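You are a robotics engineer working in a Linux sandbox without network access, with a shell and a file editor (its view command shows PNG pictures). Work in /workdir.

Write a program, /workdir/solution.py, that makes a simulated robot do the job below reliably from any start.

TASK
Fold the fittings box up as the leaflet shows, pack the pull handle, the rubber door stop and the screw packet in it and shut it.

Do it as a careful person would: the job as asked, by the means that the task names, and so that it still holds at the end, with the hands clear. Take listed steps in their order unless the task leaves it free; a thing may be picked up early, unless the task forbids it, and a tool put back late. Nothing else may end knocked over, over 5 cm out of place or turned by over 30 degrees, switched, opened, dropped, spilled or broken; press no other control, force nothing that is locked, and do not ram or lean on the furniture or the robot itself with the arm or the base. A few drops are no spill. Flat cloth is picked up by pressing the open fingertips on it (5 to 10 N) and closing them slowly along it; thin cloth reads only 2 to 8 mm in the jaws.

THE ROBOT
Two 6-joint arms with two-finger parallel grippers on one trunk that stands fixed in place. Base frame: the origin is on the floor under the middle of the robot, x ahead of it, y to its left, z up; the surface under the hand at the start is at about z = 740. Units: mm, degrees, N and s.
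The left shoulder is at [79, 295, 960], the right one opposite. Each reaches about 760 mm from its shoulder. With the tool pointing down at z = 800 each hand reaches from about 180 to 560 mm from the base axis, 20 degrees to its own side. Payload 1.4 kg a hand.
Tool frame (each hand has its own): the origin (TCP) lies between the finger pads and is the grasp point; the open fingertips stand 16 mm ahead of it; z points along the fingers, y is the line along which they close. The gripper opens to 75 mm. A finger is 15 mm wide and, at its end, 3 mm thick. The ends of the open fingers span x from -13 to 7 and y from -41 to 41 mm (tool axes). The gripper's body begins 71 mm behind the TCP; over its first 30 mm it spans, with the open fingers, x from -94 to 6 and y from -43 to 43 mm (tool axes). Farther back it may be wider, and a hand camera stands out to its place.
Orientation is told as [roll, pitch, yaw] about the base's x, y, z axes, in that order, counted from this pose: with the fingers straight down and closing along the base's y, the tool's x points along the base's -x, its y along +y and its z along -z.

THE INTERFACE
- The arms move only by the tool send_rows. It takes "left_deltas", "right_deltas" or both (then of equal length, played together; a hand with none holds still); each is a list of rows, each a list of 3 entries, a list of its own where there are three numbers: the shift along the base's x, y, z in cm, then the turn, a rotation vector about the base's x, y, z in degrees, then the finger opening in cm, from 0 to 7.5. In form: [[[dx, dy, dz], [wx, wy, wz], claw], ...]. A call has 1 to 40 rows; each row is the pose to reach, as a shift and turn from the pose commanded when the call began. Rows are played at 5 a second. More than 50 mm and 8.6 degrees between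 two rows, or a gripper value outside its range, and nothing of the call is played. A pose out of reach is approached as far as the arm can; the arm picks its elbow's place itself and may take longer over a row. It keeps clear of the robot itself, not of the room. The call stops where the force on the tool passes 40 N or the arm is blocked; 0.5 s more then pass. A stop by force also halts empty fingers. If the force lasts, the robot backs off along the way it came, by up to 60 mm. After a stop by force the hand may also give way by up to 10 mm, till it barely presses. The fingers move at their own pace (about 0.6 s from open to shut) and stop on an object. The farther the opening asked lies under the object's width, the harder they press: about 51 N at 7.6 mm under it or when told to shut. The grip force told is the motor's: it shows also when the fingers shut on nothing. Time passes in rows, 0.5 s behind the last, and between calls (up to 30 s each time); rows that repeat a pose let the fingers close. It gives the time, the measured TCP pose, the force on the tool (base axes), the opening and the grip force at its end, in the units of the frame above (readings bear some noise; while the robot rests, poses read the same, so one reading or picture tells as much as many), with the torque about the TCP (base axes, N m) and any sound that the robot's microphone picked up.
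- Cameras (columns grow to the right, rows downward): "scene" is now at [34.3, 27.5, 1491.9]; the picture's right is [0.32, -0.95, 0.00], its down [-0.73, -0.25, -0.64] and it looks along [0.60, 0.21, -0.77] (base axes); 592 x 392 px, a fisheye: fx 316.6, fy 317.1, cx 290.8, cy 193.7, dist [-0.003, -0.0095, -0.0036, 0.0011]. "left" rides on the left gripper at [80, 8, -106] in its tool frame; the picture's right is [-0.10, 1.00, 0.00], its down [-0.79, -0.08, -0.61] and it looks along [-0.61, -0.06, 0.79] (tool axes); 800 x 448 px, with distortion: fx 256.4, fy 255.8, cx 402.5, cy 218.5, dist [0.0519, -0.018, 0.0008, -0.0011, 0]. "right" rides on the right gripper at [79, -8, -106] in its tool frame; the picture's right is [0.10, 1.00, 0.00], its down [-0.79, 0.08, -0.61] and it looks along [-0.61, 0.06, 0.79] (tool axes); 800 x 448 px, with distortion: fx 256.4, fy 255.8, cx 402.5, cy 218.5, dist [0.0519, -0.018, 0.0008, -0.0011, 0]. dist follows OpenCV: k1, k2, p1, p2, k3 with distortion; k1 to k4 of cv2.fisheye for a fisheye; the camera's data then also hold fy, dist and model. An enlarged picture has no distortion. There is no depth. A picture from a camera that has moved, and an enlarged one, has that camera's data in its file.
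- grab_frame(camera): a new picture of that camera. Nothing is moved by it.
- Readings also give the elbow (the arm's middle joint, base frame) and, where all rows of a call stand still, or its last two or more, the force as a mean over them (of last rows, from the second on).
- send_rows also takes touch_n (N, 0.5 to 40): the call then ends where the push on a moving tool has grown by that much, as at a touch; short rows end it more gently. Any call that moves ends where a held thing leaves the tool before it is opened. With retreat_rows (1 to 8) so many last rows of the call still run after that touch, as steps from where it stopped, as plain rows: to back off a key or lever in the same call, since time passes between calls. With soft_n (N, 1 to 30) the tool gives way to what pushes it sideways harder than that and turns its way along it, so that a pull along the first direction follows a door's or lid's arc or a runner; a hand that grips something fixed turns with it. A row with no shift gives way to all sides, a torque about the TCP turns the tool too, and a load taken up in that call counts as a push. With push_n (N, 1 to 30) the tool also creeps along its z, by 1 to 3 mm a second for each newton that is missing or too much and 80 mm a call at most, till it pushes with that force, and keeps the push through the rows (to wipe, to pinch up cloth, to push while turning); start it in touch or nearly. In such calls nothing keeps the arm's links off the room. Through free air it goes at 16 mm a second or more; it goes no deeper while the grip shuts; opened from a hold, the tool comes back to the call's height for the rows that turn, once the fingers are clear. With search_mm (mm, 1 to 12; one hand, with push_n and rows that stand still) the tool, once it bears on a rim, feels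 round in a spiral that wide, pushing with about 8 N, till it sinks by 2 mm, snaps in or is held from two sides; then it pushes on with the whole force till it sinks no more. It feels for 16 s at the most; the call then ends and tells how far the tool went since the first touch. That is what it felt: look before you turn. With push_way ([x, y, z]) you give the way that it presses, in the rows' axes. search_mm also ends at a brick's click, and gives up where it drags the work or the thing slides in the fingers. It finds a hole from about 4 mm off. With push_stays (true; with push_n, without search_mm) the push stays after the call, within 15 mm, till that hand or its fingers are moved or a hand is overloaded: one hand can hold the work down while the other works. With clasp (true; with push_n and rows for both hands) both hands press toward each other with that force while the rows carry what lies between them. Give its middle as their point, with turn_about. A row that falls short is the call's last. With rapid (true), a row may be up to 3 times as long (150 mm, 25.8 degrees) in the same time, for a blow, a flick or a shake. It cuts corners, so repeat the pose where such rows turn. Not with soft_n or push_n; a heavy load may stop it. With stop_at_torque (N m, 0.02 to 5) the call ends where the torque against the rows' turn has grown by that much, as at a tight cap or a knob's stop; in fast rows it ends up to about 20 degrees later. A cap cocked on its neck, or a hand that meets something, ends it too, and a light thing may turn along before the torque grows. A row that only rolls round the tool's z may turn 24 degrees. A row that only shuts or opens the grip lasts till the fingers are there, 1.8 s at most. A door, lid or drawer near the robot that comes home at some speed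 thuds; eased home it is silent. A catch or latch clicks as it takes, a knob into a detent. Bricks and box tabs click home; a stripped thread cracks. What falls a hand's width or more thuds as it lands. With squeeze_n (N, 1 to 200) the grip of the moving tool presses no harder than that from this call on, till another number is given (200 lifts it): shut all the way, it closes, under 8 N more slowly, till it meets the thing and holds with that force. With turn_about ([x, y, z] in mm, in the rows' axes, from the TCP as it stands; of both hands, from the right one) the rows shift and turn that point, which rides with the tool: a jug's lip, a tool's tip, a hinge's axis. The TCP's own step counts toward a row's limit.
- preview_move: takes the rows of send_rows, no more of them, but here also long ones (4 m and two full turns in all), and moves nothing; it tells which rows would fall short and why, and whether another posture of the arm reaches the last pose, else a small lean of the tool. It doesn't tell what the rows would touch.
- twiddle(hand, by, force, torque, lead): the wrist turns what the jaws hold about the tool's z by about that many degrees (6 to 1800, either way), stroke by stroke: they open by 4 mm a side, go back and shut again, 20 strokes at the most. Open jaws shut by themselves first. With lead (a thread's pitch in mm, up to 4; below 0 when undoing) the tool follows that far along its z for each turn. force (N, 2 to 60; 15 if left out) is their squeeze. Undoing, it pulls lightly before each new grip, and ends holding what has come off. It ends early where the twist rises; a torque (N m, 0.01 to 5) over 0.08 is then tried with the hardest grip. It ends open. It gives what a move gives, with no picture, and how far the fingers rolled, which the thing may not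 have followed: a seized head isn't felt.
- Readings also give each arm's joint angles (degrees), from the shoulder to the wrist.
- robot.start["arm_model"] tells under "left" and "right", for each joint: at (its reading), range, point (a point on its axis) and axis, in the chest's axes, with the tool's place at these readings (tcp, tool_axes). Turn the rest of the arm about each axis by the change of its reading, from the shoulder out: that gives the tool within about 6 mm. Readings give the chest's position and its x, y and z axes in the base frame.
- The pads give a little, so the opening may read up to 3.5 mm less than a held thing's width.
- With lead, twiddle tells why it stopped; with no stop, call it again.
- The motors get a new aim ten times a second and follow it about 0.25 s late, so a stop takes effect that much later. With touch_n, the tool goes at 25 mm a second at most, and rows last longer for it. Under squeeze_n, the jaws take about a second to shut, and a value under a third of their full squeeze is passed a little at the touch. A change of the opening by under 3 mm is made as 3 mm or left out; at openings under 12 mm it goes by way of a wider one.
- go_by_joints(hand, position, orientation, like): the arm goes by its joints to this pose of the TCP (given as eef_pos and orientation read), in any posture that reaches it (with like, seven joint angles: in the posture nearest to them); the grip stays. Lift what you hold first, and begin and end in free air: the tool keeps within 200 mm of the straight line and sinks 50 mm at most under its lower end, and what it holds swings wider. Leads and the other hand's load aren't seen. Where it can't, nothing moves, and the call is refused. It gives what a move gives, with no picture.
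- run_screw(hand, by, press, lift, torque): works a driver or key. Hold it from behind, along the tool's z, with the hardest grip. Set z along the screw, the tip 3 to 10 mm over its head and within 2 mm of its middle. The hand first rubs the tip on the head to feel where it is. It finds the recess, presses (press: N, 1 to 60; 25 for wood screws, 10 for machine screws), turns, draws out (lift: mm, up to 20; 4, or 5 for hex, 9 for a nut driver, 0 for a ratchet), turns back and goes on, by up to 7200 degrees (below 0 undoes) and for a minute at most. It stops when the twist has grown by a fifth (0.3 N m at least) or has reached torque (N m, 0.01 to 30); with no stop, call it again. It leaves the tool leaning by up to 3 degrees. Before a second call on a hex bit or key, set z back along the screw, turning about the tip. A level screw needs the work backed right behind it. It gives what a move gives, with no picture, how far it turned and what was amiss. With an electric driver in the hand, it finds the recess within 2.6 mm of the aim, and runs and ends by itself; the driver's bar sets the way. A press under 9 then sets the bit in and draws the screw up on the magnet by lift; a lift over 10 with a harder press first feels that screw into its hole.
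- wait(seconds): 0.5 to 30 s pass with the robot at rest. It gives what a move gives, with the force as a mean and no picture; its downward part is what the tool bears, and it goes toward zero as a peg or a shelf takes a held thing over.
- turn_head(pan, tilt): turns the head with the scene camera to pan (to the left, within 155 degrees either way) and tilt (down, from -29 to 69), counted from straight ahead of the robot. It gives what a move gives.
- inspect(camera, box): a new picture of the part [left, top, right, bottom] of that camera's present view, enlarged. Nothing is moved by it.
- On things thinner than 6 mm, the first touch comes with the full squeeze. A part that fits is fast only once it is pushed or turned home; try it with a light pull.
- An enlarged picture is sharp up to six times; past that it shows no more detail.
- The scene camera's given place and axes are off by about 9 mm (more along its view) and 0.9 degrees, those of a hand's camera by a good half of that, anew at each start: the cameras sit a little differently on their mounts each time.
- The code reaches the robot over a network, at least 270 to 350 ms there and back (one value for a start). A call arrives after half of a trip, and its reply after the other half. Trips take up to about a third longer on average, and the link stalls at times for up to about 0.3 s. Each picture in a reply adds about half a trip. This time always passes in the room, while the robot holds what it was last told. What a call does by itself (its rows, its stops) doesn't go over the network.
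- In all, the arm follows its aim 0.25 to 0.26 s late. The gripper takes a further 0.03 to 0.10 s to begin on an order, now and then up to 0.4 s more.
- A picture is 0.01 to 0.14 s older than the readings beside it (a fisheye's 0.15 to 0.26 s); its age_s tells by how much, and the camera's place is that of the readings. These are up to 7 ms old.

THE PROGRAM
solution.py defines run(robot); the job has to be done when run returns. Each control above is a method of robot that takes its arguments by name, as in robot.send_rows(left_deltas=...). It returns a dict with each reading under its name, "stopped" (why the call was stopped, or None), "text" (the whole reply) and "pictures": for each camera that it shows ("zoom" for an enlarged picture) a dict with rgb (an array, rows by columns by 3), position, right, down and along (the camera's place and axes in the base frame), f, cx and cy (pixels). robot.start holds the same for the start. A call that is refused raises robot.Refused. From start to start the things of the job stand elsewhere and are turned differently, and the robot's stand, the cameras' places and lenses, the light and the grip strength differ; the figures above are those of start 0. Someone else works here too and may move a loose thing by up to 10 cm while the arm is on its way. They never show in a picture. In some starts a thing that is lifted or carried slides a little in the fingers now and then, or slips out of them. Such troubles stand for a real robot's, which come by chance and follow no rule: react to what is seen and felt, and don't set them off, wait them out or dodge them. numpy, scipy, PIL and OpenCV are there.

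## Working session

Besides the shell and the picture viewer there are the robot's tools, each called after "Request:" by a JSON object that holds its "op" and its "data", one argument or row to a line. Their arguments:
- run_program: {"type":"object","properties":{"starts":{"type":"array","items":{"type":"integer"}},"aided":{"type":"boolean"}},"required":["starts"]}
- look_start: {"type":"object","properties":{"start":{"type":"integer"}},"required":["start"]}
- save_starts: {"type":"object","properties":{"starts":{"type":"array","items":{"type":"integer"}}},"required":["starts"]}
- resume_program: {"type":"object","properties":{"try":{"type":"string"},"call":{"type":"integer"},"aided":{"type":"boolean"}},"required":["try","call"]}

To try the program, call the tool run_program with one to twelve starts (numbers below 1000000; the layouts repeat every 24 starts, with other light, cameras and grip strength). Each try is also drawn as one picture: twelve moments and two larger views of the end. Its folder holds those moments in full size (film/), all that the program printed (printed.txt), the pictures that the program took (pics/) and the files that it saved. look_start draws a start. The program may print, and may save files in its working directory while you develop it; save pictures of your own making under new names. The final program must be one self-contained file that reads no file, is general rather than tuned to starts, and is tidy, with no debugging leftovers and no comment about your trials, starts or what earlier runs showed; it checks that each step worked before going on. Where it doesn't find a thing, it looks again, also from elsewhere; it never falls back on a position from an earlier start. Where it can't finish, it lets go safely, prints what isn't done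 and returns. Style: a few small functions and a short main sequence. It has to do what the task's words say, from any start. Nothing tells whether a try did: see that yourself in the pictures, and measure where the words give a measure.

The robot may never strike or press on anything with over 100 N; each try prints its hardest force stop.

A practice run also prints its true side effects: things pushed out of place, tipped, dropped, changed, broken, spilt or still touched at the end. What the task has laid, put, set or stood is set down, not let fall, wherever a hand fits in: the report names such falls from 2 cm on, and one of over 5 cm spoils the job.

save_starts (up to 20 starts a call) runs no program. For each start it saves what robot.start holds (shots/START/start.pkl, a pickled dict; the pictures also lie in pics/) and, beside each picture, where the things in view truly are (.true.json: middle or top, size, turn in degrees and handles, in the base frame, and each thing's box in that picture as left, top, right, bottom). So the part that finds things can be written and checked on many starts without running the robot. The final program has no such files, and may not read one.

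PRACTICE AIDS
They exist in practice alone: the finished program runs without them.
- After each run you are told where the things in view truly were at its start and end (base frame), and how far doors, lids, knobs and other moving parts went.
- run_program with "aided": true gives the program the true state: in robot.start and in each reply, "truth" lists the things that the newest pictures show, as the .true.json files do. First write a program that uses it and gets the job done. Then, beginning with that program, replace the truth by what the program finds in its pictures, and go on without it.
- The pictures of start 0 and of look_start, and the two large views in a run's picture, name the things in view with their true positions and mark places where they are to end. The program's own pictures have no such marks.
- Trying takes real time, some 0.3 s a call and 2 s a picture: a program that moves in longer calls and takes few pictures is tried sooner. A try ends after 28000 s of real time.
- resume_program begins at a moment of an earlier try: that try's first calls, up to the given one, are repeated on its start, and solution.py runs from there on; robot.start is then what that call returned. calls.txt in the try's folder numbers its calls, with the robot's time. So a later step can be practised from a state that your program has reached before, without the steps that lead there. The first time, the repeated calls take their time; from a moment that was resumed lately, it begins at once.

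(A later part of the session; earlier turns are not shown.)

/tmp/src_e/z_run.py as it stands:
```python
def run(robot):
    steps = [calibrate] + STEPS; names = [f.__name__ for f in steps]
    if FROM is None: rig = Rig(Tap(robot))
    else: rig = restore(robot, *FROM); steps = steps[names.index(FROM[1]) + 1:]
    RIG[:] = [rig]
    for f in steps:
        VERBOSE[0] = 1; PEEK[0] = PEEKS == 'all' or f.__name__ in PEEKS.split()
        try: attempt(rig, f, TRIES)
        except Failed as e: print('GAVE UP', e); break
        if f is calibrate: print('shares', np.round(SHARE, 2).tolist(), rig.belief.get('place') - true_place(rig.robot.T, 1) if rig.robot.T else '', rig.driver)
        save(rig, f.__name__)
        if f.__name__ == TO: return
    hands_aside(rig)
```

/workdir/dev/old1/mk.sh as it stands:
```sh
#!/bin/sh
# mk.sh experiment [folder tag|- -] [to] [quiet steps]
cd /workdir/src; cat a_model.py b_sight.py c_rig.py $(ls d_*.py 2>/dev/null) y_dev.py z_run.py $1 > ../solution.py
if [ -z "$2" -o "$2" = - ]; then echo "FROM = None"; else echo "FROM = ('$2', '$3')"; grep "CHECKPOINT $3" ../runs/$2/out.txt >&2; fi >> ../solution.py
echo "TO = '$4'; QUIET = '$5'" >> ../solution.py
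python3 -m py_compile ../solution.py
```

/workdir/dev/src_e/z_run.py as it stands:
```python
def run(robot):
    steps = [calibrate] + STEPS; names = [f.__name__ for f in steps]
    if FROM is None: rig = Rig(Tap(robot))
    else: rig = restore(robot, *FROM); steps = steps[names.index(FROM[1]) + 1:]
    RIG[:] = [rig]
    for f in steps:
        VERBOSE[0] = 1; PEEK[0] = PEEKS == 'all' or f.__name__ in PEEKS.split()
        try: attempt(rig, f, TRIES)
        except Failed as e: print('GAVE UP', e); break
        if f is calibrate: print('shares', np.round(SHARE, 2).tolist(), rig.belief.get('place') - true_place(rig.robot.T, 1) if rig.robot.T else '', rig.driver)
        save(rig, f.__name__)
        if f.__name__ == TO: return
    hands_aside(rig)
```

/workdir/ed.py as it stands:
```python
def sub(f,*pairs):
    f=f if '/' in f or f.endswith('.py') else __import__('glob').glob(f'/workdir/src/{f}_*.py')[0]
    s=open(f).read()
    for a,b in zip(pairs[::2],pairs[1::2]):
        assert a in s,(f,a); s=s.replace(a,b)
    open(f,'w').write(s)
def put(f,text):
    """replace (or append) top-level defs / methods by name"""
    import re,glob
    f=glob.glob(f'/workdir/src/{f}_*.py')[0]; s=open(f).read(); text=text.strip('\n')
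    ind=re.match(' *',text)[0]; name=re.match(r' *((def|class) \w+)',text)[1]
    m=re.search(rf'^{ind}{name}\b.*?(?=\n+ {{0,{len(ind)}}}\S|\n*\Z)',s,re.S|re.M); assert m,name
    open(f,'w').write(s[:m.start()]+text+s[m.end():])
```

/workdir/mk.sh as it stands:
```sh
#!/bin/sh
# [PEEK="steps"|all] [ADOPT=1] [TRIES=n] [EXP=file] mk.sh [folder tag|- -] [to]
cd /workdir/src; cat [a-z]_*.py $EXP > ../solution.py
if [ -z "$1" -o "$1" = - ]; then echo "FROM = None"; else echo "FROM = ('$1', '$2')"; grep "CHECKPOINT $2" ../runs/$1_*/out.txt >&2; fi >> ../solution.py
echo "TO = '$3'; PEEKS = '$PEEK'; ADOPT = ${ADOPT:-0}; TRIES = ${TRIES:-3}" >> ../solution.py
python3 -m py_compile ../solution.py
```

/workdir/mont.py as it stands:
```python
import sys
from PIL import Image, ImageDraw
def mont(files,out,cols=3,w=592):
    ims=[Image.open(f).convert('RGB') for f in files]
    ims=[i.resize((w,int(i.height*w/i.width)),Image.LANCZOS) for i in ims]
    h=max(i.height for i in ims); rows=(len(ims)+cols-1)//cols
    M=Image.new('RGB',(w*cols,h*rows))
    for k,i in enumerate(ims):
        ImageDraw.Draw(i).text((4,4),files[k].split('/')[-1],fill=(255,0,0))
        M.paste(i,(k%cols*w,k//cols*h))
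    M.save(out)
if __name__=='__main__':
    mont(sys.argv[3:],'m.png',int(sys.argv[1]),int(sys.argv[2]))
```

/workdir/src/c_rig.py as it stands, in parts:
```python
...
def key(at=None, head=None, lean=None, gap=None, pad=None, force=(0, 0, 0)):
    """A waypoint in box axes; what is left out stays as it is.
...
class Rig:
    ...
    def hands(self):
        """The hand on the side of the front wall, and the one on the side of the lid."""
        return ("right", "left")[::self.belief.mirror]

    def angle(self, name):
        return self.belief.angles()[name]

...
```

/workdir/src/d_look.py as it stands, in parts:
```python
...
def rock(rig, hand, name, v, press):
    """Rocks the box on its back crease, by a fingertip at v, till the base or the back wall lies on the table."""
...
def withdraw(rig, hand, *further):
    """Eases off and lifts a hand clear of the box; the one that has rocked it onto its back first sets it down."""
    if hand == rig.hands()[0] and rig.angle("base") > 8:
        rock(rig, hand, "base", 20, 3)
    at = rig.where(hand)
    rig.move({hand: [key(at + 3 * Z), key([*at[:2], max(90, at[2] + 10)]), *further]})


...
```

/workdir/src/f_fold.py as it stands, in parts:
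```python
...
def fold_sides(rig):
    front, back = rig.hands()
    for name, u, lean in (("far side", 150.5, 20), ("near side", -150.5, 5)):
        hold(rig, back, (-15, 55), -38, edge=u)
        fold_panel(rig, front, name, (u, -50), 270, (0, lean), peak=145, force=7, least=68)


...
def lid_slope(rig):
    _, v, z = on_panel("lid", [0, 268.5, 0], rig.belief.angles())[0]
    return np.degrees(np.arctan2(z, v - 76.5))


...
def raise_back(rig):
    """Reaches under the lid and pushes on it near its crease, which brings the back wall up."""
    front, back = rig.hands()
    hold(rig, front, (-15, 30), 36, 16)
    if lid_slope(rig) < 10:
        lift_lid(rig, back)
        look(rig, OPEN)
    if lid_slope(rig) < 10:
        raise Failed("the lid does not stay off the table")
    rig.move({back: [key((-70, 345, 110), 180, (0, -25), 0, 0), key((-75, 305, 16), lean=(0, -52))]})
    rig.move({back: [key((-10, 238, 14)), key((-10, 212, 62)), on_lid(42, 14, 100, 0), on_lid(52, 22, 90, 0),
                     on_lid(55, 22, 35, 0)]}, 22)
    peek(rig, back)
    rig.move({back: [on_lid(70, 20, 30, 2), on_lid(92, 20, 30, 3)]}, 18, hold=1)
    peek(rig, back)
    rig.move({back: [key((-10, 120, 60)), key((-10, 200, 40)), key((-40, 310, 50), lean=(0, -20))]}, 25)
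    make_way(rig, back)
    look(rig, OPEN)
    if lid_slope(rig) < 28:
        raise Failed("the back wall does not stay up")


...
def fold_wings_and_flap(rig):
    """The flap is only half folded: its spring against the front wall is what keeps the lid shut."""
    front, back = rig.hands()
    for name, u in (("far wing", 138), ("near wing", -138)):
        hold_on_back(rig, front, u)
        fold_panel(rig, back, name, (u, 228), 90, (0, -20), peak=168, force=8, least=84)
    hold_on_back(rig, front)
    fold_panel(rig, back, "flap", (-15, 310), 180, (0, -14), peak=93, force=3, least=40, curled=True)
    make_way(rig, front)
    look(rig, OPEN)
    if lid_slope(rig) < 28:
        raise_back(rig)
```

Request:
{"op": "resume_program", "data": {
  "try": "100_start250",
  "call": 191,
  "aided": true
}}

```text
start 250: the program ran to its end; ended at 677 s after 66 calls; force stops 0; side effects: none; picture: runs/101_start250/film.png
truly, at the start (base frame, mm): fittings box middle [383.0, -77.0, 741.0], turned -162.0 degrees; pull handle middle [435.0, 369.0, 750.0], turned -20.0 degrees; fittings box inside top [384.0, -78.0, 743.0], turned -162.0 degrees; rubber door stop middle [229.0, 414.0, 750.0], turned 108.0 degrees; screw packet middle [755.0, -298.0, 750.0], turned 87.0 degrees; fittings box right side middle [263.0, -115.0, 741.0], turned to 0.0 degrees (shut 90.0, open 0.0); fittings box front wall middle [352.0, 20.0, 741.0], turned to -0.0 degrees (shut 90.0, open 0.0); fittings box right front ear middle [232.0, -17.0, 741.0], turned to -0.0 degrees (shut 90.0, open 0.0); fittings box back wall middle [414.0, -173.0, 741.0], turned to -0.0 degrees (shut 90.0, open 0.0); fittings box wall top middle [344.0, 46.0, 741.0], turned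 to -0.0 degrees (shut 90.0, open 0.0); fittings box right back ear middle [294.0, -211.0, 741.0], turned to 0.0 degrees (shut 90.0, open 0.0); fittings box inner wall middle [336.0, 73.0, 741.0], turned to -0.0 degrees (shut 90.0, open 0.0); fittings box left side middle [503.0, -38.0, 741.0], turned to 0.0 degrees (shut 90.0, open 0.0); fittings box left front ear middle [472.0, 59.0, 741.0], turned to -0.0 degrees (shut 90.0, open 0.0); fittings box left back ear middle [534.0, -134.0, 741.0], turned to 0.0 degrees (shut 90.0, open 0.0); fittings box lid middle [443.0, -265.0, 741.0], turned to 0.0 degrees (shut 90.0, open 0.0)
truly, at the end (base frame, mm): fittings box middle [402.0, 80.0, 741.0], turned 179.0 degrees; pull handle middle [435.0, 369.0, 750.0], turned -20.0 degrees; fittings box inside top [402.0, 79.0, 743.0], turned 179.0 degrees; rubber door stop middle [229.0, 414.0, 750.0], turned 108.0 degrees; screw packet middle [755.0, -298.0, 750.0], turned 87.0 degrees; fittings box lid flap middle [397.0, -145.0, 887.0], turned to 36.4 degrees (shut 90.0, open 0.0); fittings box wall top middle [404.0, 154.0, 791.0], turned to 87.5 degrees (shut 90.0, open 0.0); fittings box front wall middle [404.0, 157.0, 766.0], turned to 89.4 degrees (shut 90.0, open 0.0); fittings box inner wall middle [404.0, 150.0, 767.0], turned to 91.7 degrees (shut 90.0, open 0.0); fittings box lid middle [398.0, -87.0, 821.0], turned to 0.3 degrees (shut 90.0, open 0.0); fittings box left front ear middle [477.0, 152.0, 767.0], turned to 89.6 degrees (shut 90.0, open 0.0); fittings box left lid wing middle [494.0, -80.0, 837.0], turned to 92.4 degrees (shut 90.0, open 0.0); fittings box right lid wing middle [302.0, -75.0, 837.0], turned to 93.0 degrees (shut 90.0, open 0.0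); fittings box left side middle [504.0, 78.0, 766.0], turned to 89.0 degrees (shut 90.0, open 0.0); fittings box right side middle [300.0, 83.0, 766.0], turned to 89.0 degrees (shut 90.0, open 0.0); hanger screw middle [370.0, 503.0, 762.0], turned 0.0 degrees
truly, parts that move: fittings box right side turns from 90 (shut) to 0 (open) degrees: 0 at the start, 0 to 89.1 on the way, 89 at the end; fittings box front wall turns from 90 (shut) to 0 (open) degrees: -0 at the start, -0 to 89.4 on the way, 89.4 at the end; fittings box right front ear turns from 90 (shut) to 0 (open) degrees: -0 at the start, -0 to 89.6 on the way, 89.6 at the end; fittings box back wall turns from 90 (shut) to 0 (open) degrees: -0 at the start, -0 to 90.5 on the way, 40.8 at the end; fittings box wall top turns from 90 (shut) to 0 (open) degrees: -0 at the start, -0 to 87.5 on the way, 87.5 at the end; fittings box right back ear turns from 90 (shut) to 0 (open) degrees: 0 at the start, 0 to 90.1 on the way, 87.6 at the end; fittings box inner wall turns from 90 (shut) to 0 (open) degrees: -0 at the start, -0 to 91.7 on the way, 91.7 at the end; fittings box left side turns from 90 (shut) to 0 (open) degrees: 0 at the start, 0 to 89.1 on the way, 89 at the end
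```

```bash
cd /workdir; d=$(ls runs | tail -1); echo $d; cat runs/$d/out.txt | sed -E 's/ f=0 0 0//' | cut -c1-190; tail -5 runs/$d/printed.txt
```

```text
101_start250
192 l at=-15 120 54 o=180 0 25 d=-4 1 -1 F=-1 1 -2 g=0
193 l at=-15 136 3 o=180 0 25 d=-2 -4 -6 f=0 0 -22 F=1 3 -24 g=0
   T 194 front=89 top=88 inner=92 back=32 flap=22 fs=89 ns=89 nbe=87 x=401 y=74 tilt=32 | saw base=32 fit 1.00 err [-6.8 12.2  0.1]
195 r at=90 228 13 o=90 -2 -20 d=-2 -1 -1 F=-1 0 -2 g=56
196 r at=90 228 3 o=90 -2 -20 d=-7 1 -6 f=-4 0 -23 F=-1 0 -26 g=45
197 r at=94 228 3 o=86 23 -21 d=-4 0 -3 f=-2 0 -18 F=-7 1 -11 g=34
198 r at=94 228 3 o=81 45 -22 d=-9 2 -9 f=0 0 -14 F=0 0 -14 g=28
199 r at=90 228 48 o=90 0 -20 d=1 0 -2 F=7 -1 0 g=56
200 r at=147 228 2 o=90 -2 -20 d=-4 -2 -1 F=1 -1 -4 g=70
201 r at=99 228 31 o=90 0 -20 d=-5 -1 4 f=-5 0 0 F=-6 1 0 g=70
202 r at=85 228 28 o=90 0 -20 d=1 -1 5 f=-4 0 -2 F=-8 0 -1 g=70
   T 203 fbe=88 fw=103 
204 r at=80 228 25 o=90 0 -20 d=-3 0 0 f=-4 0 -3 F=-5 0 -4 g=70
   T 205 fw=127 
206 r at=72 228 17 o=90 0 -20 d=-4 0 -1 f=-2 0 -4 F=-6 1 -2 g=70
   T 207 fw=153 
208 r at=69 228 9 o=90 0 -20 d=-3 0 -2 f=-1 0 -4 F=-1 0 -5 g=70
   T 209 fw=169 
   T 210  
211 r at=120 228 85 o=90 0 -20 d=2 0 2 F=0 0 2 g=70
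212 r at=0 335 115 o=90 0 0 d=0 1 0 F=-4 1 0 g=70
   T 213 fw=92 | saw fw=94 fit 0.96 err [-7.3 11.2  0.1]
214 r at=-90 228 13 o=90 2 -20 d=-3 -1 -2 F=-1 1 -3 g=56
215 r at=-90 228 3 o=90 2 -20 d=-1 3 -2 f=4 0 -23 F=5 2 -24 g=46
216 r at=-94 228 3 o=94 -23 -21 d=-3 3 -2 f=2 0 -18 F=5 0 -18 g=36
217 r at=-94 228 3 o=99 -45 -22 d=-3 3 -1 f=0 0 -14 F=4 0 -13 g=33
218 r at=-90 228 48 o=90 0 -20 d=-1 0 -1 F=-4 0 1 g=56
219 r at=-147 228 2 o=90 2 -20 d=-3 2 0 F=-1 -1 -2 g=70
220 r at=-99 228 31 o=90 0 -20 d=2 2 -4 f=5 0 0 F=8 -1 0 g=70
221 r at=-88 228 29 o=90 0 -20 d=-3 2 -3 f=4 0 -2 F=9 -1 -2 g=70
   T 222 nw=105 
223 r at=-82 228 26 o=90 0 -20 d=-2 2 -3 f=4 0 -3 F=8 -1 -3 g=70
   T 224 nw=121 
225 r at=-75 228 21 o=90 0 -20 d=-2 2 -3 f=3 0 -4 F=7 0 -4 g=70
   T 226 nw=140 
227 r at=-70 228 13 o=90 0 -20 d=-4 1 -1 f=2 0 -5 F=5 0 -6 g=70
   T 228 nw=157 
229 r at=-69 228 9 o=90 0 -20 d=-4 2 -2 f=1 0 -5 F=3 -1 -5 g=70
   T 230 nw=169 
   T 231  
232 r at=-120 228 85 o=90 0 -20 d=1 -1 -2 F=0 0 2 g=70
233 r at=0 335 115 o=90 0 0 d=1 1 -1 F=5 0 1 g=70
   T 234 nw=93 | saw nw=90(93) fit 0.99 err [-7.3 11.2  0.2]
235 r at=-15 319 2 o=180 0 -16 d=-3 0 0 F=0 0 -2 g=70
236 r at=-15 268 31 o=180 0 -14 d=2 5 0 f=0 -3 0 F=4 -5 0 g=70
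237 r at=-15 268 31 o=180 0 -14 d=2 1 1 f=0 -5 0 F=-5 -5 2 g=70
   T 238 flap=84 
239 r at=-15 308 74 o=180 0 -14 d=1 0 0 F=0 0 1 g=70
240 r at=0 335 115 o=180 0 0 d=0 1 0 F=5 -1 1 g=70
   T 241 flap=42 | saw flap=42 fit 0.99 err [-7.4 10.5  0.1]
242 l at=-15 29 45 o=180 0 25 d=-2 -2 1 F=0 0 -2 g=0
243 l at=-15 20 3 o=180 0 25 d=-5 -3 -3 f=0 0 -3 F=-1 0 -4 g=0
DRIVER 244 send_rows [484, 520, 899, -90, 0]
244 l at=0 -205 115 o=180 0 0 d=1 1 1 F=2 -1 1 g=0
   T 245 back=27 y=80 yaw=-2 tilt=0 | saw back=27 lid=-3 fit 0.99 err [-7.5 -0.2  0.3]
246 l at=-15 30 13 o=180 0 36 d=-4 1 2 F=-1 0 -2 g=0
247 l at=-15 30 3 o=180 0 36 d=-7 -2 -6 f=0 0 -16 F=4 0 -16 g=0
   T 248  | saw  fit 1.00 err [-7.5 -1.4  0.3]
249 r at=-75 305 16 o=180 0 -52 d=1 -1 -3 F=2 1 -1 g=10
250 r at=-10 117 75 o=180 0 -52 d=-4 1 -3 F=1 -1 -2 g=0
   T 251 back=60 lid=3 flap=36 
252 r at=-10 68 80 o=180 0 -52 d=0 4 -7 f=0 -3 -1 F=5 -6 -1 g=0
   T 253 back=90 lid=7 fbe=90 nbe=90 
254 r at=-40 310 50 o=180 0 -20 d=0 2 0 F=-5 0 2 g=0
255 r at=0 335 115 o=180 0 0 d=0 0 -1 F=4 -1 0 g=0
   T 256 back=41 lid=0 fbe=88 nbe=88 | saw back=45(41) lid=-6(0) fit 1.00 err [-7.3 -1.3 -0.5]
257 l at=0 -205 115 o=180 0 0 d=-1 0 -1 F=4 0 1 g=0
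CHECKPOINT fold_wings_and_flap 257 t=677
```

```bash
cd /workdir && for d in runs/07[5789]_* runs/08[358]_*; do [ -f $d/ck_raise_back.pkl ] && echo -n "${d#runs/}: $(sed -n '/CHECKPOINT fold_front /,/CHECKPOINT raise_back/p' $d/out.txt | grep '^   T' | sed 's/|.*//' | grep -oE '(flap|back| x)=[0-9]+' | tr '\n' ' '); "; done | sed 's/_start/:/g; s/flap=/f/g; s/back=/b/g; s/ x=/x/g'; echo; ls runs/101_start250/pics | grep zoom.png | tr '\n' ' '; python3 mont.py 4 400 $(ls runs/101_start250/pics/*zoom.png | sed -n '1p;4p;5p;7p')
```

```text
075:0: x392 f53 b15 b37 ; 075:1: f55 x387 b14 b37 ; 075:11: f45 b15 f43 x395 b36 f45 ; 075:20: f48 b14 f44 b36 x396 ; 075:3: f54 b14 x392 b37 ; 075:5: x383 f56 b14 f52 b37 ; 075:9: f51 b15 f49 b37 ; 077:2: x354 x391 f53 b14 b37 ; 077:21: x384 f46 b15 b36 ; 077:4: f51 b15 b37 x391 ; 077:6: f51 x400 b14 f49 b37 ; 078:12: f49 b15 f45 b37 ; 078:13: x391 f51 b14 x393 b34 b40 ; 078:14: x381 f51 b14 b37 ; 078:7: f51 b14 f47 b37 ; 078:8: f46 x405 b15 f42 b37 f44 ; 079:15: x393 f50 b15 b37 ; 079:17: x391 f46 b16 f42 b37 f45 ; 079:22: f50 b15 f47 b37 ; 079:23: f47 b15 f44 b37 ; 083:102: x397 f45 b16 f39 b37 f44 ; 083:109: x392 f50 b15 b37 f48 ; 083:112: x401 f52 b14 b37 ; 085:102: x396 f53 b16 b37 ; 085:109: x394 f50 x396 b15 b37 ; 085:112: f52 b14 b37 ; 088:247: x391 f52 b16 f49 b37 ; 088:250: x400 f45 b16 b37 ; 
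240_zoom.png 260_zoom.png 282_zoom.png 290_zoom.png 294_zoom.png 297_zoom.png 306_zoom.png 
```

View /workdir/m.png

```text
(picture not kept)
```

```bash
cd /workdir && cat > e.py <<'E'
from ed import *
sub('d','''    if hand == rig.hands()[0] and rig.angle("base") > 8:
        rock(rig, hand, "base", 20, 3)
''','''    front, back = rig.hands()
    if hand == front and rig.angle("base") > 8:
        withdraw(rig, back, key((0, 345, 130), lean=(0, 0), gap=0, pad=0))
        rock(rig, front, "base", 20, 3)
''')
sub('f','180, (0, -14), peak=93','180, (0, -10), peak=95','''    if lid_slope(rig) < 28:
        raise_back(rig)''','''    if lid_slope(rig) < 33:
        raise_back(rig)''')
E
python3 e.py; ./mk.sh
```

```text
(no output)
```

Request:
{"op": "run_program", "data": {
  "starts": [2,289,290,291,292,293],
  "aided": true
}}

```text
start 2: the program ran to its end; ended at 941 s after 311 calls; force stops 0; side effects: none; picture: runs/102_start2/film.png
truly, at the start (base frame, mm): fittings box middle [345.0, 123.0, 741.0], turned 153.0 degrees; pull handle middle [246.0, 372.0, 750.0], turned 102.0 degrees; fittings box inside top [344.0, 121.0, 743.0], turned 153.0 degrees; rubber door stop middle [517.0, 322.0, 750.0], turned 25.0 degrees; screw packet middle [452.0, -214.0, 750.0], turned -142.0 degrees; fittings box right front ear middle [279.0, 272.0, 741.0], turned to -0.0 degrees (shut 90.0, open 0.0); fittings box lid middle [254.0, -52.0, 741.0], turned to 0.0 degrees (shut 90.0, open 0.0); fittings box inner wall middle [416.0, 262.0, 741.0], turned to -0.0 degrees (shut 90.0, open 0.0); fittings box wall top middle [404.0, 238.0, 741.0], turned to -0.0 degrees (shut 90.0, open 0.0); fittings box back wall middle [298.0, 33.0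, 741.0], turned to -0.0 degrees (shut 90.0, open 0.0); fittings box front wall middle [391.0, 213.0, 741.0], turned to -0.0 degrees (shut 90.0, open 0.0); fittings box right side middle [232.0, 181.0, 741.0], turned to 0.0 degrees (shut 90.0, open 0.0); electric cross screwdriver middle [434.0, 570.0, 899.0], turned -90.0 degrees; fittings box right lid wing middle [150.0, -2.0, 741.0], turned to 0.0 degrees (shut 90.0, open 0.0); fittings box left lid wing middle [356.0, -108.0, 741.0], turned to 0.0 degrees (shut 90.0, open 0.0); fittings box lid flap middle [212.0, -134.0, 741.0], turned to 0.0 degrees (shut 90.0, open 0.0)
truly, at the end (base frame, mm): fittings box middle [359.0, 106.0, 741.0], turned 180.0 degrees; pull handle middle [246.0, 372.0, 750.0], turned 102.0 degrees; fittings box inside top [359.0, 105.0, 743.0], turned 180.0 degrees; rubber door stop middle [517.0, 322.0, 750.0], turned 25.0 degrees; screw packet middle [393.0, -297.0, 750.0], turned -180.0 degrees; electric cross screwdriver middle [434.0, 570.0, 899.0], turned -90.0 degrees; screw block middle [320.0, 590.0, 750.0], turned -90.0 degrees; tool block middle [435.0, 570.0, 775.0], turned -90.0 degrees; fittings box right front ear middle [287.0, 180.0, 766.0], turned to 89.6 degrees (shut 90.0, open 0.0); fittings box lid flap middle [358.0, -131.0, 876.0], turned to 23.1 degrees (shut 90.0, open 0.0); fittings box wall top middle [359.0, 180.0, 791.0], turned to 87.4 degrees (shut 90.0, open 0.0); fittings box front wall middle [359.0, 183.0, 766.0], turned to 89.4 degrees (shut 90.0, open 0.0); fittings box inner wall middle [359.0, 176.0, 767.0], turned to 91.8 degrees (shut 90.0, open 0.0); fittings box left front ear middle [432.0, 180.0, 766.0], turned to 89.6 degrees (shut 90.0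, open 0.0); fittings box right side middle [257.0, 107.0, 766.0], turned to 89.1 degrees (shut 90.0, open 0.0); fittings box right lid wing middle [243.0, -69.0, 815.0], turned to 0.3 degrees (shut 90.0, open 0.0)
truly, parts that move: fittings box right front ear turns from 90 (shut) to 0 (open) degrees: -0 at the start, -6.4 to 138.6 on the way, 89.6 at the end; fittings box lid turns from 90 (shut) to 0 (open) degrees: 0 at the start, -0.1 to 29 on the way, 8.5 at the end; fittings box inner wall turns from 90 (shut) to 0 (open) degrees: -0 at the start, -0 to 112 on the way, 91.8 at the end; fittings box wall top turns from 90 (shut) to 0 (open) degrees: -0 at the start, -0.4 to 87.7 on the way, 87.4 at the end; fittings box back wall turns from 90 (shut) to 0 (open) degrees: -0 at the start, -0 to 90.5 on the way, 31.2 at the end; fittings box front wall turns from 90 (shut) to 0 (open) degrees: -0 at the start, -0.1 to 90.5 on the way, 89.4 at the end; fittings box right side turns from 90 (shut) to 0 (open) degrees: 0 at the start, 0 to 137.8 on the way, 89.1 at the end; fittings box right lid wing turns from 90 (shut) to 0 (open) degrees: 0 at the start, 0 to 0.3 on the way, 0.3 at the end

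start 289: the program ran to its end; ended at 1013 s after 362 calls; force stops 0; side effects: none; picture: runs/102_start289/film.png
truly, at the start (base frame, mm): fittings box middle [489.0, -105.0, 741.0], turned 2.0 degrees; pull handle middle [587.0, 306.0, 750.0], turned -35.0 degrees; fittings box inside top [489.0, -104.0, 743.0], turned 2.0 degrees; rubber door stop middle [446.0, 262.0, 750.0], turned -62.0 degrees; screw packet middle [679.0, -95.0, 750.0], turned 38.0 degrees; fittings box left lid wing middle [367.0, 91.0, 741.0], turned to 0.0 degrees (shut 90.0, open 0.0); fittings box lid flap middle [479.0, 183.0, 741.0], turned to 0.0 degrees (shut 90.0, open 0.0); fittings box left side middle [363.0, -110.0, 741.0], turned to 0.0 degrees (shut 90.0, open 0.0); fittings box lid middle [482.0, 92.0, 741.0], turned to 0.0 degrees (shut 90.0, open 0.0); fittings box left front ear middle [367.0, -212.0, 741.0], turned to -0.0 degrees (shut 90.0, open 0.0); fittings box left back ear middle [360.0, -9.0, 741.0], turned to 0.0 degrees (shut 90.0, open 0.0); fittings box back wall middle [486.0, -4.0, 741.0], turned to -0.0 degrees (shut 90.0, open 0.0); fittings box front wall middle [493.0, -207.0, 741.0], turned to -0.0 degrees (shut 90.0, open 0.0); fittings box wall top middle [494.0, -235.0, 741.0], turned to -0.0 degrees (shut 90.0, open 0.0); fittings box right lid wing middle [598.0, 99.0, 741.0], turned to 0.0 degrees (shut 90.0, open 0.0); hanger screw middle [470.0, 453.0, 762.0], turned 0.0 degrees
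truly, at the end (base frame, mm): fittings box middle [398.0, -87.0, 741.0], turned 0.0 degrees; rubber door stop middle [335.0, -95.0, 753.0], turned -63.0 degrees; hanger screw middle [470.0, 478.0, 762.0], turned 0.0 degrees; hanger screw middle [470.0, 453.0, 762.0], turned 0.0 degrees; hanger screw middle [470.0, 503.0, 762.0], turned 0.0 degrees; hanger screw middle [470.0, 528.0, 762.0], turned 0.0 degrees; screw block middle [470.0, 490.0, 750.0], turned -90.0 degrees; electric cross screwdriver middle [584.0, 470.0, 899.0], turned -90.0 degrees; way bar (green end pushed in: it drives in; red: o middle [579.0, 470.0, 848.0], slid to 5.0 (shut -5.0, open 5.0); nylon wheel middle [400.0, 730.0, 745.0], turned -90.0 degrees; electric cross screwdriver shaft middle [585.0, 470.0, 795.0], turned to -0.0 degrees (shut 0.0, open 360.0); fittings box wall top middle [398.0, -161.0, 791.0], turned to 88.1 degrees (shut 90.0, open 0.0); tool block middle [585.0, 470.0, 775.0], turned -90.0 degrees; fittings box front wall middle [398.0, -164.0, 766.0], turned to 89.4 degrees (shut 90.0, open 0.0); fittings box inner wall middle [398.0, -157.0, 767.0], turned to 91.0 degrees (shut 90.0, open 0.0); fittings box lid flap middle [398.0, -152.0, 764.0], turned to 84.6 degrees (shut 90.0, open 0.0)
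truly, parts that move: fittings box left lid wing turns from 90 (shut) to 0 (open) degrees: 0 at the start, 0 to 168.4 on the way, 87.9 at the end; fittings box lid flap turns from 90 (shut) to 0 (open) degrees: 0 at the start, 0 to 101.9 on the way, 84.6 at the end; fittings box left side turns from 90 (shut) to 0 (open) degrees: 0 at the start, 0 to 135.9 on the way, 89.7 at the end; fittings box lid turns from 90 (shut) to 0 (open) degrees: 0 at the start, 0 to 95.1 on the way, 95.1 at the end; fittings box left front ear turns from 90 (shut) to 0 (open) degrees: -0 at the start, -2.4 to 139.6 on the way, 89.6 at the end; fittings box left back ear turns from 90 (shut) to 0 (open) degrees: 0 at the start, -2.4 to 164.5 on the way, 89.6 at the end; fittings box back wall turns from 90 (shut) to 0 (open) degrees: -0 at the start, -0 to 90.5 on the way, 87.6 at the end; fittings box front wall turns from 90 (shut) to 0 (open) degrees: -0 at the start, -0.1 to 91.8 on the way, 89.4 at the end

start 290: the program ran to its end; ended at 945 s after 310 calls; force stops 0; side effects: none; picture: runs/102_start290/film.png
truly, at the start (base frame, mm): fittings box middle [345.0, 123.0, 741.0], turned 153.0 degrees; pull handle middle [246.0, 372.0, 750.0], turned 102.0 degrees; fittings box inside top [344.0, 121.0, 743.0], turned 153.0 degrees; rubber door stop middle [517.0, 322.0, 750.0], turned 25.0 degrees; screw packet middle [452.0, -214.0, 750.0], turned -142.0 degrees; fittings box back wall middle [298.0, 33.0, 741.0], turned to -0.0 degrees (shut 90.0, open 0.0); fittings box lid middle [254.0, -52.0, 741.0], turned to 0.0 degrees (shut 90.0, open 0.0); fittings box right lid wing middle [150.0, -2.0, 741.0], turned to 0.0 degrees (shut 90.0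, open 0.0); fittings box right back ear middle [186.0, 91.0, 741.0], turned to 0.0 degrees (shut 90.0, open 0.0); fittings box left lid wing middle [356.0, -108.0, 741.0], turned to 0.0 degrees (shut 90.0, open 0.0); fittings box left back ear middle [410.0, -24.0, 741.0], turned to 0.0 degrees (shut 90.0, open 0.0); fittings box lid flap middle [212.0, -134.0, 741.0], turned to 0.0 degrees (shut 90.0, open 0.0); fittings box right side middle [232.0, 181.0, 741.0], turned to 0.0 degrees (shut 90.0, open 0.0); fittings box right front ear middle [279.0, 272.0, 741.0], turned to -0.0 degrees (shut 90.0, open 0.0); fittings box left side middle [457.0, 65.0, 741.0], turned to 0.0 degrees (shut 90.0, open 0.0); fittings box wall top middle [404.0, 238.0, 741.0], turned to -0.0 degrees (shut 90.0, open 0.0)
truly, at the end (base frame, mm): fittings box middle [318.0, 105.0, 741.0], turned -180.0 degrees; pull handle middle [246.0, 372.0, 750.0], turned 102.0 degrees; fittings box inside top [319.0, 104.0, 743.0], turned -180.0 degrees; rubber door stop middle [517.0, 322.0, 750.0], turned 25.0 degrees; screw packet middle [399.0, -297.0, 750.0], turned -180.0 degrees; electric cross screwdriver middle [434.0, 570.0, 899.0], turned -90.0 degrees; screw block middle [320.0, 590.0, 750.0], turned -90.0 degrees; tool block middle [435.0, 570.0, 775.0], turned -90.0 degrees; hub cap middle [250.0, 705.0, 745.0], turned 0.0 degrees; fittings box wall top middle [318.0, 179.0, 791.0], turned to 87.9 degrees (shut 90.0, open 0.0); fittings box lid flap middle [320.0, -131.0, 877.0], turned to 24.1 degrees (shut 90.0, open 0.0); fittings box right front ear middle [245.0, 178.0, 766.0], turned to 89.6 degrees (shut 90.0, open 0.0); fittings box front wall middle [318.0, 182.0, 766.0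], turned to 89.4 degrees (shut 90.0, open 0.0); fittings box inner wall middle [318.0, 175.0, 767.0], turned to 91.3 degrees (shut 90.0, open 0.0); fittings box left front ear middle [391.0, 179.0, 766.0], turned to 89.6 degrees (shut 90.0, open 0.0); fittings box right side middle [217.0, 105.0, 766.0], turned to 89.1 degrees (shut 90.0, open 0.0)
truly, parts that move: fittings box back wall turns from 90 (shut) to 0 (open) degrees: -0 at the start, -0 to 88.1 on the way, 30 at the end; fittings box lid turns from 90 (shut) to 0 (open) degrees: 0 at the start, -0.1 to 33.2 on the way, 10.6 at the end; fittings box right lid wing turns from 90 (shut) to 0 (open) degrees: 0 at the start, 0 to 0.1 on the way, 0 at the end; fittings box right back ear turns from 90 (shut) to 0 (open) degrees: 0 at the start, -3.5 to 164.3 on the way, 87.3 at the end; fittings box left lid wing turns from 90 (shut) to 0 (open) degrees: 0 at the start, -1.2 to 0.3 on the way, -1.2 at the end; fittings box left back ear turns from 90 (shut) to 0 (open) degrees: 0 at the start, -4 to 164.2 on the way, 87.9 at the end; fittings box lid flap turns from 90 (shut) to 0 (open) degrees: 0 at the start, 0 to 51 on the way, 24.1 at the end; fittings box right side turns from 90 (shut) to 0 (open) degrees: 0 at the start, 0 to 136.4 on the way, 89.1 at the end

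start 291: the program ran to its end; ended at 632 s after 228 calls; force stops 0; side effects: none; picture: runs/102_start291/film.png
truly, at the start (base frame, mm): fittings box middle [422.0, -105.0, 741.0], turned -169.0 degrees; pull handle middle [515.0, 173.0, 750.0], turned -90.0 degrees; fittings box inside top [422.0, -107.0, 743.0], turned -169.0 degrees; rubber door stop middle [348.0, 220.0, 750.0], turned -158.0 degrees; screw packet middle [745.0, -393.0, 750.0], turned 98.0 degrees; fittings box right back ear middle [318.0, -228.0, 741.0], turned to 0.0 degrees (shut 90.0, open 0.0); fittings box inner wall middle [391.0, 49.0, 741.0], turned to 0.0 degrees (shut 90.0, open 0.0); fittings box right side middle [298.0, -130.0, 741.0], turned to 0.0 degrees (shut 90.0, open 0.0); fittings box wall top middle [396.0, 22.0, 741.0], turned to -0.0 degrees (shut 90.0, open 0.0); fittings box back wall middle [442.0, -204.0, 741.0], turned to -0.0 degrees (shut 90.0, open 0.0); fittings box front wall middle [402.0, -6.0, 741.0], turned to -0.0 degrees (shut 90.0, open 0.0); fittings box right front ear middle [278.0, -29.0, 741.0], turned to -0.0 degrees (shut 90.0, open 0.0); fittings box right lid wing middle [348.0, -324.0, 741.0], turned to 0.0 degrees (shut 90.0, open 0.0); fittings box lid middle [461.0, -298.0, 741.0], turned to 0.0 degrees (shut 90.0, open 0.0); fittings box left front ear middle [525.0, 20.0, 741.0], turned to -0.0 degrees (shut 90.0, open 0.0); fittings box left back ear middle [565.0, -179.0, 741.0], turned to 0.0 degrees (shut 90.0, open 0.0)
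truly, at the end (base frame, mm): fittings box middle [388.0, 86.0, 742.0], turned -178.0 degrees; pull handle middle [513.0, 291.0, 750.0], turned 0.0 degrees; fittings box inside top [388.0, 84.0, 743.0], turned -178.0 degrees; rubber door stop middle [384.0, 363.0, 750.0], turned -142.0 degrees; screw packet middle [745.0, -393.0, 750.0], turned 98.0 degrees; hanger screw middle [470.0, 453.0, 762.0], turned 0.0 degrees; hanger screw middle [470.0, 478.0, 762.0], turned 0.0 degrees; hanger screw middle [470.0, 503.0, 762.0], turned 0.0 degrees; screw block middle [470.0, 490.0, 750.0], turned -90.0 degrees; fittings box inner wall middle [385.0, 182.0, 810.0], turned to 21.0 degrees (shut 90.0, open 0.0); electric cross screwdriver middle [584.0, 470.0, 899.0], turned -90.0 degrees; fittings box right front ear middle [303.0, 163.0, 773.0], turned to 75.9 degrees (shut 90.0, open 0.0); fittings box wall top middle [384.0, 191.0, 784.0], turned to 39.2 degrees (shut 90.0, open 0.0); way bar (green end pushed in: it drives in; red: o middle [579.0, 470.0, 848.0], slid to 5.0 (shut -5.0, open 5.0); fittings box lid flap middle [397.0, -203.0, 742.0], turned to 0.0 degrees (shut 90.0, open 0.0); fittings box front wall middle [385.0, 177.0, 761.0], turned to 53.1 degrees (shut 90.0, open 0.0)
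truly, parts that move: fittings box right back ear turns from 90 (shut) to 0 (open) degrees: 0 at the start, -3.1 to 163 on the way, 87.9 at the end; fittings box inner wall turns from 90 (shut) to 0 (open) degrees: 0 at the start, -0.1 to 43.9 on the way, 21 at the end; fittings box right side turns from 90 (shut) to 0 (open) degrees: 0 at the start, 0 to 136.4 on the way, 72.6 at the end; fittings box wall top turns from 90 (shut) to 0 (open) degrees: -0 at the start, -0 to 75.4 on the way, 39.2 at the end; fittings box back wall turns from 90 (shut) to 0 (open) degrees: -0 at the start, -0 to -0 on the way, 0 at the end; fittings box front wall turns from 90 (shut) to 0 (open) degrees: -0 at the start, -0.1 to 93.8 on the way, 53.1 at the end; fittings box right front ear turns from 90 (shut) to 0 (open) degrees: -0 at the start, -3.1 to 141.4 on the way, 75.9 at the end; fittings box right lid wing turns from 90 (shut) to 0 (open) degrees: 0 at the start, 0 to 0 on the way, 0 at the end

start 292: the program ran to its end; ended at 956 s after 337 calls; force stops 0; side effects: none; picture: runs/102_start292/film.png
truly, at the start (base frame, mm): fittings box middle [369.0, 29.0, 741.0], turned 156.0 degrees; pull handle middle [519.0, 348.0, 750.0], turned -47.0 degrees; fittings box inside top [368.0, 28.0, 743.0], turned 156.0 degrees; rubber door stop middle [329.0, 322.0, 750.0], turned -165.0 degrees; screw packet middle [448.0, -376.0, 750.0], turned -45.0 degrees; fittings box right front ear middle [296.0, 174.0, 741.0], turned to -0.0 degrees (shut 90.0, open 0.0); fittings box back wall middle [327.0, -63.0, 741.0], turned to -0.0 degrees (shut 90.0, open 0.0); fittings box right back ear middle [213.0, -11.0, 741.0], turned to 0.0 degrees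 (shut 90.0, open 0.0); fittings box right lid wing middle [181.0, -106.0, 741.0], turned to 0.0 degrees (shut 90.0, open 0.0); fittings box lid middle [288.0, -151.0, 741.0], turned to 0.0 degrees (shut 90.0, open 0.0); fittings box inner wall middle [433.0, 172.0, 741.0], turned to -0.0 degrees (shut 90.0, open 0.0); fittings box wall top middle [422.0, 147.0, 741.0], turned to -0.0 degrees (shut 90.0, open 0.0); fittings box front wall middle [410.0, 121.0, 741.0], turned to -0.0 degrees (shut 90.0, open 0.0); fittings box right side middle [254.0, 81.0, 741.0], turned to 0.0 degrees (shut 90.0, open 0.0); fittings box lid flap middle [250.0, -234.0, 741.0], turned to 0.0 degrees (shut 90.0, open 0.0); electric cross screwdriver middle [484.0, 470.0, 899.0], turned -90.0 degrees
truly, at the end (base frame, mm): fittings box middle [389.0, 85.0, 741.0], turned 178.0 degrees; pull handle middle [380.0, 50.0, 753.0], turned -3.0 degrees; rubber door stop middle [333.0, 104.0, 753.0], turned 178.0 degrees; hanger screw middle [370.0, 478.0, 762.0], turned 0.0 degrees; electric cross screwdriver middle [484.0, 470.0, 899.0], turned -90.0 degrees; hanger screw middle [370.0, 503.0, 762.0], turned 0.0 degrees; hanger screw middle [370.0, 528.0, 762.0], turned 0.0 degrees; screw block middle [370.0, 490.0, 750.0], turned -90.0 degrees; hub cap middle [300.0, 605.0, 745.0], turned 0.0 degrees; hub cap middle [300.0, 660.0, 745.0], turned 0.0 degrees; tool block middle [485.0, 470.0, 775.0], turned -90.0 degrees; nylon wheel middle [300.0, 730.0, 745.0], turned -90.0 degrees; fittings box right front ear middle [319.0, 161.0, 766.0], turned to 89.6 degrees (shut 90.0, open 0.0); fittings box wall top middle [392.0, 159.0, 791.0], turned to 86.9 degrees (shut 90.0, open 0.0);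 fittings box front wall middle [392.0, 162.0, 766.0], turned to 89.4 degrees (shut 90.0, open 0.0); fittings box inner wall middle [392.0, 155.0, 767.0], turned to 92.2 degrees (shut 90.0, open 0.0)
truly, parts that move: fittings box right front ear turns from 90 (shut) to 0 (open) degrees: -0 at the start, -4.4 to 139.9 on the way, 89.6 at the end; fittings box back wall turns from 90 (shut) to 0 (open) degrees: -0 at the start, -0 to 90.5 on the way, 87.6 at the end; fittings box right back ear turns from 90 (shut) to 0 (open) degrees: 0 at the start, -4.4 to 164.8 on the way, 90.2 at the end; fittings box right lid wing turns from 90 (shut) to 0 (open) degrees: 0 at the start, 0 to 168.3 on the way, 87.9 at the end; fittings box lid turns from 90 (shut) to 0 (open) degrees: 0 at the start, -0.1 to 95 on the way, 95 at the end; fittings box inner wall turns from 90 (shut) to 0 (open) degrees: -0 at the start, -0.1 to 113.2 on the way, 92.2 at the end; fittings box wall top turns from 90 (shut) to 0 (open) degrees: -0 at the start, -0 to 87.1 on the way, 86.9 at the end; fittings box front wall turns from 90 (shut) to 0 (open) degrees: -0 at the start, -0.1 to 90.6 on the way, 89.4 at the end

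start 293: the program ran to its end; ended at 1138 s after 400 calls; force stops 0; side effects: none; picture: runs/102_start293/film.png
truly, at the start (base frame, mm): fittings box middle [455.0, -45.0, 741.0], turned -22.0 degrees; pull handle middle [651.0, 240.0, 750.0], turned 128.0 degrees; fittings box inside top [456.0, -44.0, 743.0], turned -22.0 degrees; rubber door stop middle [505.0, 334.0, 750.0], turned 179.0 degrees; screw packet middle [641.0, -370.0, 750.0], turned 121.0 degrees; fittings box inner wall middle [396.0, -190.0, 741.0], turned to -0.0 degrees (shut 90.0, open 0.0); fittings box wall top middle [406.0, -165.0, 741.0], turned to -0.0 degrees (shut 90.0, open 0.0); fittings box front wall middle [417.0, -139.0, 741.0], turned to -0.0 degrees (shut 90.0, open 0.0); fittings box left front ear middle [300.0, -92.0, 741.0], turned to -0.0 degrees (shut 90.0, open 0.0); hub cap middle [400.0, 605.0, 745.0], turned 0.0 degrees; hanger screw middle [470.0, 528.0, 762.0], turned 0.0 degrees; hanger screw middle [470.0, 503.0, 762.0], turned 0.0 degrees; hanger screw middle [470.0, 478.0, 762.0], turned 0.0 degrees; hub cap middle [400.0, 660.0, 745.0], turned 0.0 degrees; hanger screw middle [470.0, 453.0, 762.0], turned 0.0 degrees; screw block middle [470.0, 490.0, 750.0], turned -90.0 degrees
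truly, at the end (base frame, mm): fittings box middle [385.0, -87.0, 741.0], turned 1.0 degrees; rubber door stop middle [327.0, -96.0, 753.0], turned -166.0 degrees; screw packet middle [400.0, -103.0, 753.0], turned -180.0 degrees; hanger screw middle [470.0, 478.0, 762.0], turned 0.0 degrees; hanger screw middle [470.0, 453.0, 762.0], turned 0.0 degrees; hanger screw middle [470.0, 503.0, 762.0], turned 0.0 degrees; screw block middle [470.0, 490.0, 750.0], turned -90.0 degrees; electric cross screwdriver middle [584.0, 470.0, 899.0], turned -90.0 degrees; way bar (green end pushed in: it drives in; red: o middle [579.0, 470.0, 848.0], slid to 5.0 (shut -5.0, open 5.0); nylon wheel middle [400.0, 730.0, 745.0], turned -90.0 degrees; fittings box wall top middle [386.0, -160.0, 791.0], turned to 87.3 degrees (shut 90.0, open 0.0); fittings box front wall middle [386.0, -164.0, 766.0], turned to 89.4 degrees (shut 90.0, open 0.0); electric cross screwdriver shaft middle [585.0, 470.0, 795.0], turned to -0.0 degrees (shut 0.0, open 360.0); fittings box inner wall middle [386.0, -156.0, 767.0], turned to 91.8 degrees (shut 90.0, open 0.0); fittings box lid flap middle [386.0, -152.0, 764.0], turned to 84.6 degrees (shut 90.0, open 0.0); tool block middle [585.0, 470.0, 775.0], turned -90.0 degrees
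truly, parts that move: fittings box inner wall turns from 90 (shut) to 0 (open) degrees: -0 at the start, -0.1 to 104.6 on the way, 91.8 at the end; fittings box wall top turns from 90 (shut) to 0 (open) degrees: -0 at the start, -0 to 97.5 on the way, 87.3 at the end; fittings box front wall turns from 90 (shut) to 0 (open) degrees: -0 at the start, -0.1 to 90.7 on the way, 89.4 at the end; fittings box left front ear turns from 90 (shut) to 0 (open) degrees: -0 at the start, -2.2 to 141.2 on the way, 89.6 at the end; way bar (green end pushed in: it drives in; red: o slides from -5 (shut) to 5 (open) mm: 5 at the start, 5 to 5 on the way, 5 at the end; electric cross screwdriver shaft turns from 0 (shut) to 360 (open) degrees: -0 at the start, -0 to -0 on the way, -0 at the end; fittings box left lid wing turns from 90 (shut) to 0 (open) degrees: 0 at the start, 0 to 170 on the way, 88.2 at the end; fittings box left back ear turns from 90 (shut) to 0 (open) degrees: 0 at the start, -2.2 to 164 on the way, 89.5 at the end
```

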